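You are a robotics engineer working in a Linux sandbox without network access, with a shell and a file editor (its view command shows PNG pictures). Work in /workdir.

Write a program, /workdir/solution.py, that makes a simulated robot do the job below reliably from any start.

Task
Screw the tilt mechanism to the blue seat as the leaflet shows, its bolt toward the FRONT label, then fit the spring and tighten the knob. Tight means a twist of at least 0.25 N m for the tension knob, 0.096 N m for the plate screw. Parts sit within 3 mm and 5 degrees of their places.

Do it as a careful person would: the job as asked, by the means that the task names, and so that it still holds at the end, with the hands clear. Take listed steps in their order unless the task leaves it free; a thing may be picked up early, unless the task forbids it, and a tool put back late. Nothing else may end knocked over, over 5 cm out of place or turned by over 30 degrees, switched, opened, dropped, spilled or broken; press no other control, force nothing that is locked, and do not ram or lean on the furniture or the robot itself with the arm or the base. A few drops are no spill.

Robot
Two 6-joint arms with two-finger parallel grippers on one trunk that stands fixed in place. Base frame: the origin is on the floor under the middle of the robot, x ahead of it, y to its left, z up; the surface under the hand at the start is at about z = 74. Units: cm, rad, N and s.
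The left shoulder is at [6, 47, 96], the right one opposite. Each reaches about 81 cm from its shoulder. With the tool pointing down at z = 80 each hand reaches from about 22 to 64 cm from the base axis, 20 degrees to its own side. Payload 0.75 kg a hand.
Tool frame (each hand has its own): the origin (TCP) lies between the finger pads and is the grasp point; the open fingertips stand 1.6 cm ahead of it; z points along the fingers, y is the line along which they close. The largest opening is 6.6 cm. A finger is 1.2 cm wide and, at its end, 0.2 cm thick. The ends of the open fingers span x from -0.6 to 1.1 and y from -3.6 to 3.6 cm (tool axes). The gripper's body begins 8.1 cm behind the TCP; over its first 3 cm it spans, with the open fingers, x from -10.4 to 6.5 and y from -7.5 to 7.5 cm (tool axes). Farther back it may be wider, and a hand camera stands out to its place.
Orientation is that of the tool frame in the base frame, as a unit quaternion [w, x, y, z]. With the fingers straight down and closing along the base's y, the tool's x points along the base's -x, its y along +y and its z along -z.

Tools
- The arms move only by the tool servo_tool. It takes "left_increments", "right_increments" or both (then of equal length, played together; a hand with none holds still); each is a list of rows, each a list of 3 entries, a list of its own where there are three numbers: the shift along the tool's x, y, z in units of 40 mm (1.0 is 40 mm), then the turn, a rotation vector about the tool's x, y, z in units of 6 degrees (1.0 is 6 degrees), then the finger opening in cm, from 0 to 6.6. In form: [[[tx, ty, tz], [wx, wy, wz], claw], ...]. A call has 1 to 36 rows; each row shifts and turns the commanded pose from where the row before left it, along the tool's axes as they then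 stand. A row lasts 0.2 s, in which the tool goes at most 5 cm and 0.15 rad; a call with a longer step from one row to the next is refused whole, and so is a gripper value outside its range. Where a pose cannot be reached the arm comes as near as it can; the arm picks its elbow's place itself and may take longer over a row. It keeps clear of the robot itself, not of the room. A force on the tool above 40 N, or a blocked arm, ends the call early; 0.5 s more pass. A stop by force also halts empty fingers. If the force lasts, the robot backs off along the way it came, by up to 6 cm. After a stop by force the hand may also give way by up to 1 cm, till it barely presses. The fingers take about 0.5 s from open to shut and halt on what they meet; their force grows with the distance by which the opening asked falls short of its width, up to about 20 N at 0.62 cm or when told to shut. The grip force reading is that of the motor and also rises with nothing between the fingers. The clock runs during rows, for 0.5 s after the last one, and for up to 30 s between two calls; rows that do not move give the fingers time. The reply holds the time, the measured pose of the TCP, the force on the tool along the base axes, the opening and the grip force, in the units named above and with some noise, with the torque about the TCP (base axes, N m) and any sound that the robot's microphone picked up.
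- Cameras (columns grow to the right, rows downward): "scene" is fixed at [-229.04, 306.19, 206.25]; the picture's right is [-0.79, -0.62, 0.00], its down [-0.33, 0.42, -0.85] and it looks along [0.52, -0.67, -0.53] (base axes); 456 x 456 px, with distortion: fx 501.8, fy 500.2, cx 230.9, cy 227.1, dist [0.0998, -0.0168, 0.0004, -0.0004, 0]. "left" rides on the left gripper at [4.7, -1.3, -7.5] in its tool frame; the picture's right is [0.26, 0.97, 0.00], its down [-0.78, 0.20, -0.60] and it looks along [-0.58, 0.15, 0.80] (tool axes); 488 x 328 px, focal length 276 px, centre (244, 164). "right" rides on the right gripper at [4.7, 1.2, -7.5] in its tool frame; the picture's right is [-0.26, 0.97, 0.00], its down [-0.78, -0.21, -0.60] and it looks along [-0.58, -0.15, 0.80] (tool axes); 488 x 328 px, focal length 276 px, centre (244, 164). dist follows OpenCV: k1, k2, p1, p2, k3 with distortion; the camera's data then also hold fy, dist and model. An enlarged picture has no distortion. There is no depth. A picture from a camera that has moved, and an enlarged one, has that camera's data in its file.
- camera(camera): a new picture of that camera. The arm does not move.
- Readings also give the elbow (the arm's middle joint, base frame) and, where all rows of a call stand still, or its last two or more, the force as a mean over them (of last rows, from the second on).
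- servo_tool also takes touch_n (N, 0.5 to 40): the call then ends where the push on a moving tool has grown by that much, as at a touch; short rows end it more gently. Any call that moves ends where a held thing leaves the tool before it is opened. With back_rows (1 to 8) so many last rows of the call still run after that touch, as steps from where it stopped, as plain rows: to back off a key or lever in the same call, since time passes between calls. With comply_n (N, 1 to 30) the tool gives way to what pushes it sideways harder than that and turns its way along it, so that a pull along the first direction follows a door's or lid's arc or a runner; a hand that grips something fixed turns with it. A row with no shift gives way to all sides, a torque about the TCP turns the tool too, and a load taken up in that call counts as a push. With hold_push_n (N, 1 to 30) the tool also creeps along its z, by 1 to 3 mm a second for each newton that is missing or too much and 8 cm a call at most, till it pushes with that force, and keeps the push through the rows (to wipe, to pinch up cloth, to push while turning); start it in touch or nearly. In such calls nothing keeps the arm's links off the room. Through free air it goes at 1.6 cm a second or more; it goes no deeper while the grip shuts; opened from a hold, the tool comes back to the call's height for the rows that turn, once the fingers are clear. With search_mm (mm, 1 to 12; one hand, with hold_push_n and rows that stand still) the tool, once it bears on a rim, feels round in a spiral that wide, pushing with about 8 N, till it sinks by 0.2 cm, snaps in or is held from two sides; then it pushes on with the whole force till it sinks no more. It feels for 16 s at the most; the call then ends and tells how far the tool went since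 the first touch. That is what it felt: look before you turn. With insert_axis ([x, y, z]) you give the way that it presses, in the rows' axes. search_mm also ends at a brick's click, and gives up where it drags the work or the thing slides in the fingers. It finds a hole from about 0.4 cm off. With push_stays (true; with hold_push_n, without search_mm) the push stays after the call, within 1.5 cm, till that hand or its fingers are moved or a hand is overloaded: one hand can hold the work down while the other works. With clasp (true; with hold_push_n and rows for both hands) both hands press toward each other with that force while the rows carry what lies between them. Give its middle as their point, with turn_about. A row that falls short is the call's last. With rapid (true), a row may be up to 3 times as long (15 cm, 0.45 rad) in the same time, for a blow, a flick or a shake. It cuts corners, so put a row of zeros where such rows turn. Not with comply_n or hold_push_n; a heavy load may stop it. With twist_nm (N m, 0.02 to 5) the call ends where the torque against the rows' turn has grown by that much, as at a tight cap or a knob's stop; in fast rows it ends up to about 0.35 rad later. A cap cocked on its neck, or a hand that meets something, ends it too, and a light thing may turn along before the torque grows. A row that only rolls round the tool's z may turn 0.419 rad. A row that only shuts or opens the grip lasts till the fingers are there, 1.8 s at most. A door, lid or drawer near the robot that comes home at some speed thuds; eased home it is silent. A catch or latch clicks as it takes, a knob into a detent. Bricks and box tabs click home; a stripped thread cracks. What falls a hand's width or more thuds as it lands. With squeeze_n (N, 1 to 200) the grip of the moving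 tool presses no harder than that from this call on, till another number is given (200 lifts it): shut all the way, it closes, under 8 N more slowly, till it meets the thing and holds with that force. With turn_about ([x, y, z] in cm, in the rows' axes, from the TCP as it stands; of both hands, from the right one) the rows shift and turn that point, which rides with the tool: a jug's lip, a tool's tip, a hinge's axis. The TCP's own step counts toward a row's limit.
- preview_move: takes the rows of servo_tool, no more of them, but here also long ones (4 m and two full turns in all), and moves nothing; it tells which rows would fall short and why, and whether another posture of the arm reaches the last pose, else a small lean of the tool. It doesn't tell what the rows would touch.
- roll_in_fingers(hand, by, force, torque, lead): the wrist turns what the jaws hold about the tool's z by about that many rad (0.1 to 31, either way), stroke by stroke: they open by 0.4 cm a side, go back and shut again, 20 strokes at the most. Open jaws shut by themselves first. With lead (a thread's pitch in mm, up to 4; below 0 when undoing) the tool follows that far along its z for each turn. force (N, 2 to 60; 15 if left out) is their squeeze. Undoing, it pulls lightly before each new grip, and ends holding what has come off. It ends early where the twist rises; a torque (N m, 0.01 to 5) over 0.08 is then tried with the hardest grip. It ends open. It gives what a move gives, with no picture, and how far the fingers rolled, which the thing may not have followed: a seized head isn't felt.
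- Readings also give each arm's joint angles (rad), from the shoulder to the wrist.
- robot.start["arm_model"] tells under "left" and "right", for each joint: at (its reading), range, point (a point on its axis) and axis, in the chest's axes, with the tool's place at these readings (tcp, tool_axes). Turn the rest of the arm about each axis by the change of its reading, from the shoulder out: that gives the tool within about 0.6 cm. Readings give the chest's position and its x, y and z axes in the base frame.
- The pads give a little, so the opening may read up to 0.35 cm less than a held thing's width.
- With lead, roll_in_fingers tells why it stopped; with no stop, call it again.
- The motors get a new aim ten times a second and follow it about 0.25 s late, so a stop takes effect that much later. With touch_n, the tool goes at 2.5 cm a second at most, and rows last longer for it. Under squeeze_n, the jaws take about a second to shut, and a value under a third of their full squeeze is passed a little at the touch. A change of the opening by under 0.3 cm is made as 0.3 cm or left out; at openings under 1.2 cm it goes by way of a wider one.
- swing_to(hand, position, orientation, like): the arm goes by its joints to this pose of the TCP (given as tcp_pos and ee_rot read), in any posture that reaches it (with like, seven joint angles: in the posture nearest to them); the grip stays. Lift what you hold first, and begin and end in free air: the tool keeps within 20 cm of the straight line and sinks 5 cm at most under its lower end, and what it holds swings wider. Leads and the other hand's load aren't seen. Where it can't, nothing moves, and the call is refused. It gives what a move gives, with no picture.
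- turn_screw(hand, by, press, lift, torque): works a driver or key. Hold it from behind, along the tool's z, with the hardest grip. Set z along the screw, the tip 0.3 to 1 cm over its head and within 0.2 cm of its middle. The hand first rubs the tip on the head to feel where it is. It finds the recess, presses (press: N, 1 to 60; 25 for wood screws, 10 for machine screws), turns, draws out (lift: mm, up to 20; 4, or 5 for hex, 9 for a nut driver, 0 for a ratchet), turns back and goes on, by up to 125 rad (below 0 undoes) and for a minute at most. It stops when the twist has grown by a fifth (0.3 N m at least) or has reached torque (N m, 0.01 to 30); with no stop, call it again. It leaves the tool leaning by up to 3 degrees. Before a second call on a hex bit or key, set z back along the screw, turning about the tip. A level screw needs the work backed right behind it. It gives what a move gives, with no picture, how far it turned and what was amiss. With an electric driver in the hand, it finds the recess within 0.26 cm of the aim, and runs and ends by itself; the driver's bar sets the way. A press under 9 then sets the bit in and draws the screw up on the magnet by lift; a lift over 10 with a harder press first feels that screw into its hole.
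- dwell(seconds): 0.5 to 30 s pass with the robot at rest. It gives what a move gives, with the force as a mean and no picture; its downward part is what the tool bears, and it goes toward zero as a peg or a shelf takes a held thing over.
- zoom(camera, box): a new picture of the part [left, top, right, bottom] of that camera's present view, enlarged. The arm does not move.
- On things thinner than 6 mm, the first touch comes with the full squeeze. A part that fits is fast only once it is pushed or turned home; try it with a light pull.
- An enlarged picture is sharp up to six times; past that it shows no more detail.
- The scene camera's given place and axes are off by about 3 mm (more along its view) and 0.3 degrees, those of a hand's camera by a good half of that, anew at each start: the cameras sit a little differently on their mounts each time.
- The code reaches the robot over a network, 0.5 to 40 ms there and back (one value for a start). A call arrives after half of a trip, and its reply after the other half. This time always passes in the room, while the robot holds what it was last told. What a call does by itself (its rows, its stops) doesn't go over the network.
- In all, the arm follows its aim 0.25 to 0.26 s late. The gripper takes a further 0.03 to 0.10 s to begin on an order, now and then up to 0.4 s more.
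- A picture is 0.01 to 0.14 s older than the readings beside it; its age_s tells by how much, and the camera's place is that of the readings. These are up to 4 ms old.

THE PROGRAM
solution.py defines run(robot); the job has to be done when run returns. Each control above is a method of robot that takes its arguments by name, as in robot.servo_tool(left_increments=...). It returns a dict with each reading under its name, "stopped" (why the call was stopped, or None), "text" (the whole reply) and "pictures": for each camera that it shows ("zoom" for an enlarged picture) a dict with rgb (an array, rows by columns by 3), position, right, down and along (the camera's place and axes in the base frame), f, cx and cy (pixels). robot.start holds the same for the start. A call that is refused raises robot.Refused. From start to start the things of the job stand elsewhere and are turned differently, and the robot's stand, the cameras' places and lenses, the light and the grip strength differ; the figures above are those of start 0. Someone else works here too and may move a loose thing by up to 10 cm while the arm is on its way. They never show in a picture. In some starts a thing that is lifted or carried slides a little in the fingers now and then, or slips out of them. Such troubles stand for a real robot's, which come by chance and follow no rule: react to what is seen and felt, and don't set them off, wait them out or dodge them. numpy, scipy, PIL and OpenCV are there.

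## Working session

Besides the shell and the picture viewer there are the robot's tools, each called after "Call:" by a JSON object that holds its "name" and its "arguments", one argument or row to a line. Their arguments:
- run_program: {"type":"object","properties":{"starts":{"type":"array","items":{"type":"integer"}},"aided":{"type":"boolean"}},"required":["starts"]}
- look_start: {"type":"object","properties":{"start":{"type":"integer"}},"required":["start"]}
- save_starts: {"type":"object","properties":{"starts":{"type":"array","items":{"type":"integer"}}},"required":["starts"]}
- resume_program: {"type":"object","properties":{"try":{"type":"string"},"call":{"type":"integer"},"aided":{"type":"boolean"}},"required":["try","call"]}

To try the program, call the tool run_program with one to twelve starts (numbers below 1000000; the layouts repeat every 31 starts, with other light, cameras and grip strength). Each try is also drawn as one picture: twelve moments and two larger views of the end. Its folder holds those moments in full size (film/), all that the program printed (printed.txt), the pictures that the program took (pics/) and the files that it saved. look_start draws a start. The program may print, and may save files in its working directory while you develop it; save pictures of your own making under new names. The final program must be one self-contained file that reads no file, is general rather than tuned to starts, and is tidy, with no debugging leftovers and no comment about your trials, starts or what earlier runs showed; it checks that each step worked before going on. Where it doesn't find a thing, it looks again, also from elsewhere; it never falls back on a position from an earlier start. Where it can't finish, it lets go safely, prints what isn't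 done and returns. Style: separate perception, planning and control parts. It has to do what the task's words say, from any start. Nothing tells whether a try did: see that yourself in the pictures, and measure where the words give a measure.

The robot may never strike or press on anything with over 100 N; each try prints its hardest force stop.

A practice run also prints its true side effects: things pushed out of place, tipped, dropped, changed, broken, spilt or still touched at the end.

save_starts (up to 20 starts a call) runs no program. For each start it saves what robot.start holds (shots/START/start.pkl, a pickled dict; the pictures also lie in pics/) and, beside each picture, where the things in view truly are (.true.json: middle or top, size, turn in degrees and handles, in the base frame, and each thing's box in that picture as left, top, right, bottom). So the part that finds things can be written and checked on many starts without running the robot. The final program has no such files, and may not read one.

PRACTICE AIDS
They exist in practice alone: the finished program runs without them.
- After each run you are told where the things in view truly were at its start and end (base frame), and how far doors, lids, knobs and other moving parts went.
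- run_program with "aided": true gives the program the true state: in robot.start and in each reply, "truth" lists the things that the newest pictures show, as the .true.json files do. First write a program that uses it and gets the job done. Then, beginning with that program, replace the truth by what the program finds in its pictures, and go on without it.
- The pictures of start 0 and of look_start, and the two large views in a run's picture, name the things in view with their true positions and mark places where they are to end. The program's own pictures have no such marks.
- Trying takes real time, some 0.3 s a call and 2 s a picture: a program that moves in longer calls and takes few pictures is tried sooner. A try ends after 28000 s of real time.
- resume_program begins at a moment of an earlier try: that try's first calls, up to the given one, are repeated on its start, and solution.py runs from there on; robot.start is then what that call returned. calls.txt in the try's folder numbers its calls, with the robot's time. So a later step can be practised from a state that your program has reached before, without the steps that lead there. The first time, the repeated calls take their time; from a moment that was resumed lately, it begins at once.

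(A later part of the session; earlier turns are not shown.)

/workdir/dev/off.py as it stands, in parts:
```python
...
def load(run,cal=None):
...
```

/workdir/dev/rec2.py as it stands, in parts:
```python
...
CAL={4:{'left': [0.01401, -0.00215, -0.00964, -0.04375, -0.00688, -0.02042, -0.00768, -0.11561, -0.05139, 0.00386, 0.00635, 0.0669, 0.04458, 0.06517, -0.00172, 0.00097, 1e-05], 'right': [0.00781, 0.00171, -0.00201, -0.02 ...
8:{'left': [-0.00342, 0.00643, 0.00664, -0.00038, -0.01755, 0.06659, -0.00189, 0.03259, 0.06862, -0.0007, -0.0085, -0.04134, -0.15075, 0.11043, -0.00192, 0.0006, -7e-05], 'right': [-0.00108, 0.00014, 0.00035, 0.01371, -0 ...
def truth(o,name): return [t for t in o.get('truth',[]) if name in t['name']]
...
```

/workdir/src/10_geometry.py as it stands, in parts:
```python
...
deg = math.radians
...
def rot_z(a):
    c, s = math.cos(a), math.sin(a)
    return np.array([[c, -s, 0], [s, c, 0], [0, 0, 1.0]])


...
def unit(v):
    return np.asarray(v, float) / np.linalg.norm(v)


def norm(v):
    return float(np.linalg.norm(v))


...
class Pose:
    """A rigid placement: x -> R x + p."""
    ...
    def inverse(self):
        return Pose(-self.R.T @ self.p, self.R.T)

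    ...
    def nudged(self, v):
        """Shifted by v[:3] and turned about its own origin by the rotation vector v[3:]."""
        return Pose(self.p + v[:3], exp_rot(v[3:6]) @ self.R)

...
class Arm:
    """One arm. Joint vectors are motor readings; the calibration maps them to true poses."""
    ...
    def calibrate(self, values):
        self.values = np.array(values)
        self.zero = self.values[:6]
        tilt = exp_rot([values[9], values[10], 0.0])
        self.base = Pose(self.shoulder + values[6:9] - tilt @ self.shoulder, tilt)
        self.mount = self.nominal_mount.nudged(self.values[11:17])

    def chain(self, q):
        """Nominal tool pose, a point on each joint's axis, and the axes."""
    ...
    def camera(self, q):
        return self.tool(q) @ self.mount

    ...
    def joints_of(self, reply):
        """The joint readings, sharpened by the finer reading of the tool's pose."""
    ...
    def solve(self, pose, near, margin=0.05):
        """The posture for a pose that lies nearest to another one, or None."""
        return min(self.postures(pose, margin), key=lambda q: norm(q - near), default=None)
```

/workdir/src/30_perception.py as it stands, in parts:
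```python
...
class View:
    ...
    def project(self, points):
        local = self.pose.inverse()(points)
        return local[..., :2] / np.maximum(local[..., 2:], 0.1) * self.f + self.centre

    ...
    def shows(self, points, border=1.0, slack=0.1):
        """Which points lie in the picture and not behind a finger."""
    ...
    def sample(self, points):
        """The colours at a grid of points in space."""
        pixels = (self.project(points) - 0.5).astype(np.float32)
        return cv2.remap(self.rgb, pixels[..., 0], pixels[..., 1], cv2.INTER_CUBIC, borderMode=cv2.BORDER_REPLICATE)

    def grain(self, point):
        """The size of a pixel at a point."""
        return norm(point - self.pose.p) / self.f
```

View /workdir/m1.png

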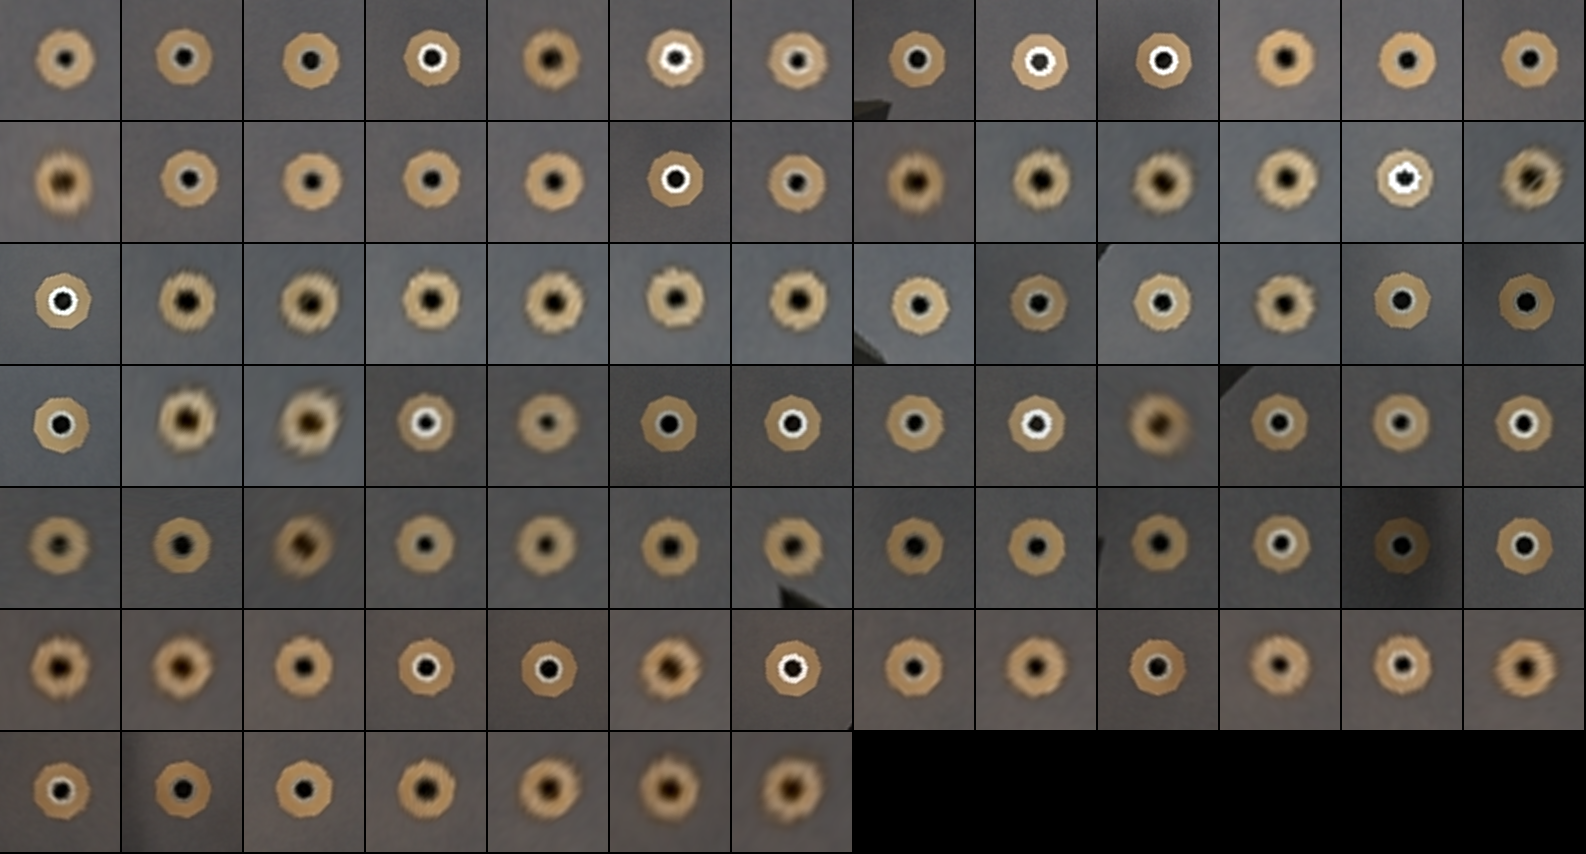

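View /workdir/m2.png

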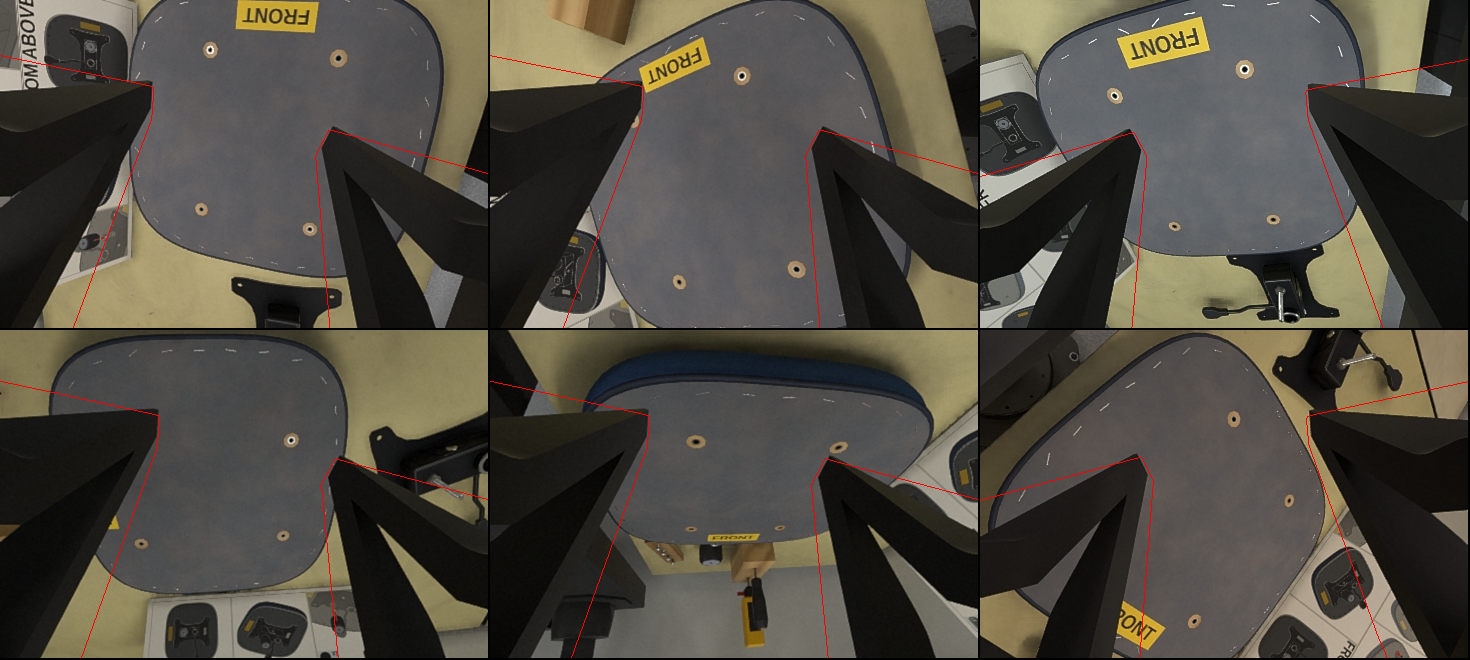

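```bash
cd /workdir; cat >> src/30_perception.py <<'EOF'


def brightness(rgb):
    return np.log(np.maximum(rgb.mean(-1), 0) + 25)


def warmth(rgb):
    """High for yellow, orange and wood; near zero for grey, black and steel."""
    return 4 * (rgb[..., 0] - rgb[..., 2]) / (np.maximum(rgb.sum(-1), 0) + 90)


class Outline:
    """Points along an edge, with the directions that lead from its higher side to its lower side."""

    def __init__(self, points, outward, shade=brightness):
        self.points = np.array(points, float)
        self.outward = np.array(outward, float)
        self.shade = shade

    @classmethod
    def circle(cls, centre, radius, sign=1, shade=brightness, count=48):
        """A level circle; with sign 1 it is higher inside."""
        angles = np.arange(count) * 2 * math.pi / count
        spokes = np.c_[np.cos(angles), np.sin(angles), np.zeros(count)]
        return cls(centre + radius * spokes, sign * spokes, shade)

    @classmethod
    def polygon(cls, corners, z, sign=1, shade=brightness, spacing=0.3):
        """A level polygon with its corners counter-clockwise."""
        points, outward = [], []
        for a, b in zip(corners, np.roll(corners, -1, axis=0)):
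            count, along = max(1, round(norm(b - a) / spacing)), unit(b - a)
            points += [[*(a + (b - a) * (i + 0.5) / count), z] for i in range(count)]
            outward += [[sign * along[1], -sign * along[0], 0.0]] * count
        return cls(points, outward, shade)

    @classmethod
    def rectangle(cls, low, high, z, **options):
        return cls.polygon(np.array([low, (high[0], low[1]), high, (low[0], high[1])], float), z, **options)

    def at(self, pose):
        return Outline(pose(self.points), self.outward @ pose.R.T, self.shade)

    def trace(self, view, reach):
        """For each point: how far outward the edge really lies, and how clear it is (0 to 1)."""
        across = np.linalg.norm(view.project(self.points + 0.01 * self.outward) - view.project(self.points), axis=1)
        step = np.maximum(0.005 / np.maximum(across, 1e-6), reach / 30)
        marks = np.arange(-36, 37)
        offsets = step[:, None] * marks
        strip = self.shade(view.sample(self.points[:, None] + offsets[..., None] * self.outward[:, None]))
        fall = -cv2.sepFilter2D(strip, -1, np.float32([-1, -3, -4, -3, 0, 3, 4, 3, 1]) / 11, np.float32([1]))
        best = np.where(np.abs(offsets) <= np.maximum(reach, step[:, None]), fall, -9)[:, 1:-1].argmax(1) + 1
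        before, peak, after = (fall[np.arange(len(best)), best + k] for k in (-1, 0, 1))
        fraction = np.clip((before - after) / np.minimum(2 * (before - 2 * peak + after), -1e-6), -1, 1)
        found = (marks[best] + fraction) * step
        real = (peak >= before) & (peak >= after) & view.shows(self.points + found[:, None] * self.outward, 3, 0.25)
        return found, real * np.clip(peak / 0.15 - 0.2, 0, 1)


def robust_solve(A, b, weights, scale, prior):
    """Least squares that lets go of residuals well beyond scale. Gives the solution and each row's last weight."""
    x = np.zeros(A.shape[1])
    for spread in scale * np.array([30, 10, 5, 3, 2, 1.5, 1, 1, 1]):
        w = weights / (1 + ((A @ x - b) / spread) ** 2) ** 2
        x = np.linalg.solve(A.T @ (A * w[:, None]) + np.diag((scale / np.asarray(prior)) ** 2), A.T @ (w * b))
    return x, w


def fit_outlines(views, outlines, pose, reach, free="xy", scale=None):
    """Moves a pose until its outlines lie on the edges in the views.

    free names what may change: x, y, z, t (turn), a and b (tilts). Gives the pose and the share of points that fit.
    """
    prior = [(3.0 if name in "xyz" else 0.5) if name in free else 1e-7 for name in "xyzabt"] + [0.03] * len(outlines)
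    scale = scale or max(0.02, 0.6 * min(view.grain(pose.p) for view in views))
    for share in (1.0, 0.5, 0.25):
        rows, misses, weights = [], [], []
        for view, (k, outline) in itertools.product(views, enumerate(outlines)):
            placed = outline.at(pose)
            found, clear = placed.trace(view, max(reach * share, 2.5 * scale))
            sight = placed.points - view.pose.p
            tangent = np.cross(placed.outward, pose.R[:, 2])
            normal = np.cross(tangent, sight)
            normal *= (np.sign((normal * placed.outward).sum(1)) / np.linalg.norm(normal, axis=1))[:, None]
            slant = (normal * placed.outward).sum(1)
            growth = np.zeros((len(found), len(outlines)))
            growth[:, k] = 1
            rows.append(np.c_[normal, np.cross(placed.points - pose.p, normal), growth])
            misses.append(found * slant)
            weights.append(clear)
        change, weights = robust_solve(np.vstack(rows), np.concatenate(misses), np.concatenate(weights), scale, prior)
        pose = pose.nudged(change)
    return pose, weights.mean()
EOF
cat > t13.py <<'EOF'
exec(open('dev/off.py').read())
NUT=[Outline.circle([0,0,0],0.92),Outline.circle([0,0,0],0.29,-1,count=24)]
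D={}
for s in (4,8):
    V,L,A=load('runs/046_start%d'%s,CAL[s]); t=truth(L[0][2],'typist seat')[0]; S=Pose([t['centre'][0]+0.3,t['centre'][1],79.8],rot_z(deg(t['yaw'])))
    loc=np.array([[a*10.5,b*7.5,0] for a in (-1,1) for b in (-1,1)]); nuts=S(loc); obs=[]
    for v in V.values():
        for k,n in enumerate(nuts):
            if not v.shows(Outline.circle(n,1.0).points,3,0.3).all(): continue
            P,g=fit_outlines([v],NUT,Pose(n),0.35)
            P2,g2=fit_outlines([v],NUT[:1],Pose(n),0.35)
            obs.append(dict(h=v.arm.name,q=v.q,k=k,uv=v.project(P.p),uv2=v.project(P2.p),g=g,i=v.i,d=norm(n-v.pose.p),qp=v.arm.joints_of(v.prev),off=P.p-n,T=v.last[v.arm.name+'_torque']))
    print(len(obs),np.percentile([o['g'] for o in obs],[0,5,50,100]),np.std([o['uv']-o['uv2'] for o in obs],axis=0),np.std([o['off'] for o in obs],axis=0))
    D[s]=obs,S.p,S.yaw,{k:v for k,v in L[0][2].items() if k!='pictures'}
pickle.dump(D,open('D.pkl','wb'))
EOF
python t13.py
cat > t14.py <<'EOF'
exec(open('dev/off.py').read())
D=pickle.load(open('D.pkl','rb')); loc=np.array([[a*10.5,b*7.5,0] for a in (-1,1) for b in (-1,1)])
def grav(arm,q):
    P,pts,ax=arm.chain(q); ms=[(pts[1]*0.3+pts[2]*0.7,0.8,1),((pts[2]+pts[3])/2,0.55,2),(P([-0.5,0,-11]),0.75,5)]
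    return np.array([sum(np.cross(p-pts[j],[0,0,-9.81*m])@ax[j] for p,m,l in ms if l>=j) for j in range(6)])/100
for s,(obs,c,yaw,st) in D.items():
  for h in ('left','right'):
    O=[o for o in obs if o['h']==h and o['g']>0.4]; arm=Arm(h,st)
    for o in O: o['tau']=grav(arm,o['q']); o['dir']=np.clip((o['q']-o['qp'])/0.01,-1,1)
    ids=sorted({o['i'] for o in O})
    for name,ex in (('base',[0,0,0,0,0]),('flex',[1,0,0,0,0]),('lash',[0,1,0,0,0]),('gain',[0,0,1,0,0]),('len',[0,0,0,1,0]),('glash',[0,0,0,0,1]),('all',[1,1,1,1,1])):
        S=np.r_[0.5,0.5,0.5,0.02,Arm.SPREAD,[0.01*ex[0]]*6,[0.005*ex[1]]*6,[0.01*ex[2]]*6,[0.2*ex[3]]*3,[0.005*ex[4]]*6]; on=S>0
        def res(u):
            v=np.zeros(len(S)); v[on]=u*S[on]
            arm.calibrate(v[4:21]); arm.upper=np.array([5.96,0,30+v[39]]); arm.fore=30+v[40]; arm.hand=19.97+v[41]
            N=Pose(c+v[:3],rot_z(yaw+v[3]))(loc); r=[]; C={}
            for o in O:
                if o['i'] not in C: C[o['i']]=arm.camera(o['q']+v[21:27]*o['tau']+v[27:33]*o['dir']+v[33:39]*o['q']+v[42:48]*np.tanh(o['tau']/0.05)).inverse()
                X=C[o['i']](N[o['k']]); r.append(X[:2]/X[2]*275.5+[244,164]-o['uv'])
            res.v=v
            return np.r_[np.ravel(r)/0.2,u]
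        f=least_squares(res,np.zeros(on.sum()),loss='soft_l1',f_scale=2); res(f.x); r=f.fun[:2*len(O)].reshape(-1,2)*0.2
        print(s,h,name,'rms px %.3f'%r.std(),'mm %.3f'%(r*np.array([o['d'] for o in O])[:,None]/27.55).std(),'max %.2f'%np.abs(r).max(),(res.v[21:][S[21:]>0]*1e3).round(1) if name!='base' else res.v[:21].round(3))
EOF
python t14.py
```

```text
176 [0.788 0.815 0.903 0.965] [0.497 0.499] [0.064 0.058 0.   ]
171 [0.775 0.818 0.903 0.964] [0.535 0.374] [0.032 0.043 0.   ]
4 left base rms px 0.254 mm 0.287 max 1.22 [ 0.16   0.23   0.086 -0.005  0.013 -0.002 -0.01  -0.044 -0.006 -0.022 -0.004 -0.006 -0.002  0.005  0.006  0.106  0.069  0.021 -0.001  0.001 -0.   ]
4 left flex rms px 0.244 mm 0.279 max 1.13 [ 0.   0.4  0.1 -0.  -0.9 -1.2]
4 left lash rms px 0.208 mm 0.236 max 1.04 [ 0.2  0.  -0.1 -0.5 -0.1 -0.5]
4 left gain rms px 0.233 mm 0.266 max 1.11 [ 1.2  2.2  0.  -0.3 -0.2 -0.2]
4 left len rms px 0.246 mm 0.278 max 1.19 [ 63.7 -31.4  12.9]
4 left glash rms px 0.253 mm 0.286 max 1.21 [-0.  -0.5 -1.8  0.1 -0.  -0.9]
4 left all rms px 0.183 mm 0.207 max 0.86 [ -0.    1.3  -0.2   2.7   0.4  -0.3   0.2  -0.1  -0.1  -0.4  -0.1  -0.5   0.2  -5.1   0.6  -0.2  -0.5  -0.1   0.9 -41.   27.2  -0.   -1.1  -1.9  -0.4  -0.1   0.8]
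4 right base rms px 0.243 mm 0.294 max 0.92 [ 0.094 -0.044  0.049 -0.004  0.008 -0.001 -0.002 -0.025 -0.017 -0.003 -0.002  0.001 -0.001 -0.004  0.001  0.151  0.166 -0.01  -0.003  0.    -0.   ]
4 right flex rms px 0.226 mm 0.275 max 0.77 [-0.  -0.2 -1.   1.5 -0.5 -9.3]
4 right lash rms px 0.205 mm 0.246 max 0.69 [ 0.2  0.2 -0.1 -0.4 -0.   0.2]
4 right gain rms px 0.228 mm 0.277 max 0.79 [-0.4 -0.1  0.9 -0.5  0.6 -0.4]
4 right len rms px 0.242 mm 0.294 max 0.91 [-9.2 19.4 -6. ]
4 right glash rms px 0.236 mm 0.281 max 0.87 [ 0.  -0.1 -0.3  0.3 -0.1 -2. ]
4 right all rms px 0.187 mm 0.227 max 0.70 [  0.   -0.   -2.    0.7  -1.4  -0.4   0.2   0.1  -0.1  -0.2  -0.1   0.1  -1.5  -2.7  -0.3  -0.1  -0.3  -0.1  26.7 -75.7 -16.    0.    0.5   0.1  -0.2   0.2  -1.8]
8 left base rms px 0.253 mm 0.307 max 1.14 [-0.077  0.054 -0.027 -0.    -0.002  0.005  0.007 -0.    -0.017  0.068  0.002 -0.001  0.001  0.001 -0.009 -0.002 -0.16   0.073 -0.001 -0.    -0.   ]
8 left flex rms px 0.250 mm 0.298 max 1.10 [ 0.  -0.1  0.3  1.7  1.8 -1.3]
8 left lash rms px 0.218 mm 0.271 max 0.68 [ 0.2 -0.1 -0.3 -0.2 -0.4  0.2]
8 left gain rms px 0.244 mm 0.304 max 0.94 [ 0.2 -0.7 -0.5  0.1 -0.9  0.2]
8 left len rms px 0.253 mm 0.308 max 1.13 [ 6.6 -0.5 37.4]
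8 left glash rms px 0.251 mm 0.304 max 1.11 [-0.   1.1  1.3  0.3  0.2 -0.6]
8 left all rms px 0.207 mm 0.259 max 0.65 [-0.  -0.2  0.9  1.6  2.4  0.1  0.2 -0.  -0.2 -0.3 -0.3  0.3  0.   0.4  0.   0.2 -0.6  0.2 -1.8 -6.  69.  -0.   1.5  0.8  0.1 -0.2 -1.1]
8 right base rms px 0.184 mm 0.222 max 0.60 [ 0.046  0.103 -0.001  0.001 -0.002 -0.001 -0.     0.014 -0.025  0.002 -0.001 -0.003  0.    -0.002  0.001  0.227  0.063 -0.437  0.001  0.    -0.   ]
8 right flex rms px 0.180 mm 0.221 max 0.53 [-0.   0.1 -0.3  1.5  0.4  4.2]
8 right lash rms px 0.161 mm 0.196 max 0.45 [ 0.1  0.1  0.1 -0.3 -0.1  0.2]
8 right gain rms px 0.178 mm 0.220 max 0.52 [ 0.   0.5  0.3 -1.  -0.1  0.3]
8 right len rms px 0.184 mm 0.222 max 0.60 [   4.9    3.6 -218.3]
8 right glash rms px 0.181 mm 0.221 max 0.57 [-0.  -0.2 -0.1  0.  -0.2  0.5]
8 right all rms px 0.152 mm 0.189 max 0.58 [  -0.    -0.3   -0.     0.9    1.3    0.1    0.2    0.1    0.1   -0.3   -0.1   -0.1    0.     1.9    0.7   -0.6    0.4    0.5    1.6  -24.7 -225.6   -0.     0.5   -0.5
   -0.4   -0.3    0.2]
```

```bash
cd /workdir; cat > t15.py <<'EOF'
exec(open('dev/off.py').read())
def grav(arm,q):
    P,pts,ax=arm.chain(q); ms=[(pts[1]*0.3+pts[2]*0.7,0.8,1),((pts[2]+pts[3])/2,0.55,2),(P([-0.5,0,-11]),0.75,5)]
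    return np.array([sum(np.cross(p-pts[j],[0,0,-9.81*m])@ax[j] for p,m,l in ms if l>=j) for j in range(6)])/100
for s in (4,8):
    V,L,A=load('runs/046_start%d'%s)
    for h in A:
        rows=[]; last=L[0][2]
        for n,kw,o in L[1:]:
            if n=='swing_to':
                if kw['hand']==h:
                    c=np.delete(kw['like'],2); q=A[h].joints_of(o); rows.append((c-q,q-A[h].joints_of(last),grav(A[h],q)))
                last=o
        e,d,tau=map(np.array,zip(*rows))
        for j in range(6):
            m=np.abs(d[:,j])>0.02; sg=np.sign(d[m,j]); t=tau[m,j]
            X=np.c_[np.ones(m.sum()),t,sg,sg*np.abs(t),d[m,j]]; b=np.linalg.solve(X.T@X+np.eye(5)*1e-2,X.T@e[m,j]*1e3)
            print(s,h,j,'tau %.2f..%.2f'%(t.min(),t.max()),b.round(2),'res %.2f'%(X@b-e[m,j]*1e3).std(),'raw %.1f'%(e[m,j]*1e3).std())
EOF
python t15.py
```

```text
4 left 0 tau 0.00..0.00 [  0.08   0.     2.6    0.   -12.25] res 2.82 raw 3.2
4 left 1 tau 3.06..8.21 [-2.56 -2.67  0.45  2.02  8.13] res 1.64 raw 13.9
4 left 2 tau 2.38..3.59 [ 7.43 -4.89  0.6   1.82  9.07] res 2.95 raw 9.0
4 left 3 tau -0.44..0.46 [ -0.25 -12.88   1.14   9.64   4.02] res 3.13 raw 7.5
4 left 4 tau -0.23..0.59 [-0.74 -8.1   2.69 -8.95  5.91] res 2.85 raw 5.1
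4 left 5 tau -0.02..0.04 [ -0.88 -32.5    3.63 -24.16   0.31] res 2.98 raw 4.7
4 right 0 tau 0.00..0.00 [ -0.37   0.     2.08   0.   -11.7 ] res 2.60 raw 2.9
4 right 1 tau 3.19..8.27 [-5.47 -2.18  1.53  1.84  3.65] res 1.80 raw 13.3
4 right 2 tau 2.72..3.37 [-4.76 -1.15 16.82 -3.37 10.52] res 3.59 raw 9.3
4 right 3 tau -0.25..0.36 [ 1.06 -6.18  4.57 15.46 -3.63] res 3.15 raw 6.4
4 right 4 tau -0.20..0.38 [  0.81 -11.92   3.37  -1.2    5.51] res 3.73 raw 6.4
4 right 5 tau -0.02..0.02 [-0.7  -4.96  4.4   8.01 -0.07] res 3.59 raw 5.7
8 left 0 tau 0.00..0.00 [ 0.39  0.    1.22  0.   -2.24] res 2.28 raw 2.5
8 left 1 tau 3.06..8.75 [-3.48 -2.53  2.63  1.8   1.61] res 1.74 raw 14.2
8 left 2 tau 2.58..3.65 [-2.35 -1.76  9.45 -0.52  4.2 ] res 3.16 raw 9.5
8 left 3 tau -0.40..0.40 [ -0.46 -15.06   1.4    2.99   6.13] res 3.53 raw 7.9
8 left 4 tau -0.35..0.44 [-0.13 -8.17  3.59  7.36  0.87] res 3.08 raw 6.1
8 left 5 tau -0.02..0.03 [  1.04 -21.44   2.56 -41.99   1.37] res 4.62 raw 5.5
8 right 0 tau 0.00..0.00 [-0.23  0.    2.6   0.   -6.96] res 2.55 raw 3.1
8 right 1 tau 2.91..8.38 [-1.38 -2.82  4.85  1.43  1.59] res 1.82 raw 12.7
8 right 2 tau 2.30..3.32 [-6.61 -0.61 15.35 -2.37 -0.34] res 3.52 raw 9.1
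8 right 3 tau -0.42..0.52 [ 0.44 -9.61  2.17  7.08  4.92] res 2.42 raw 6.4
8 right 4 tau -0.26..0.32 [ 0.3   0.57  5.11 -6.57  1.15] res 3.43 raw 5.7
8 right 5 tau -0.02..0.02 [ -0.35 -27.63   3.36 -21.91   1.11] res 2.70 raw 4.7
```

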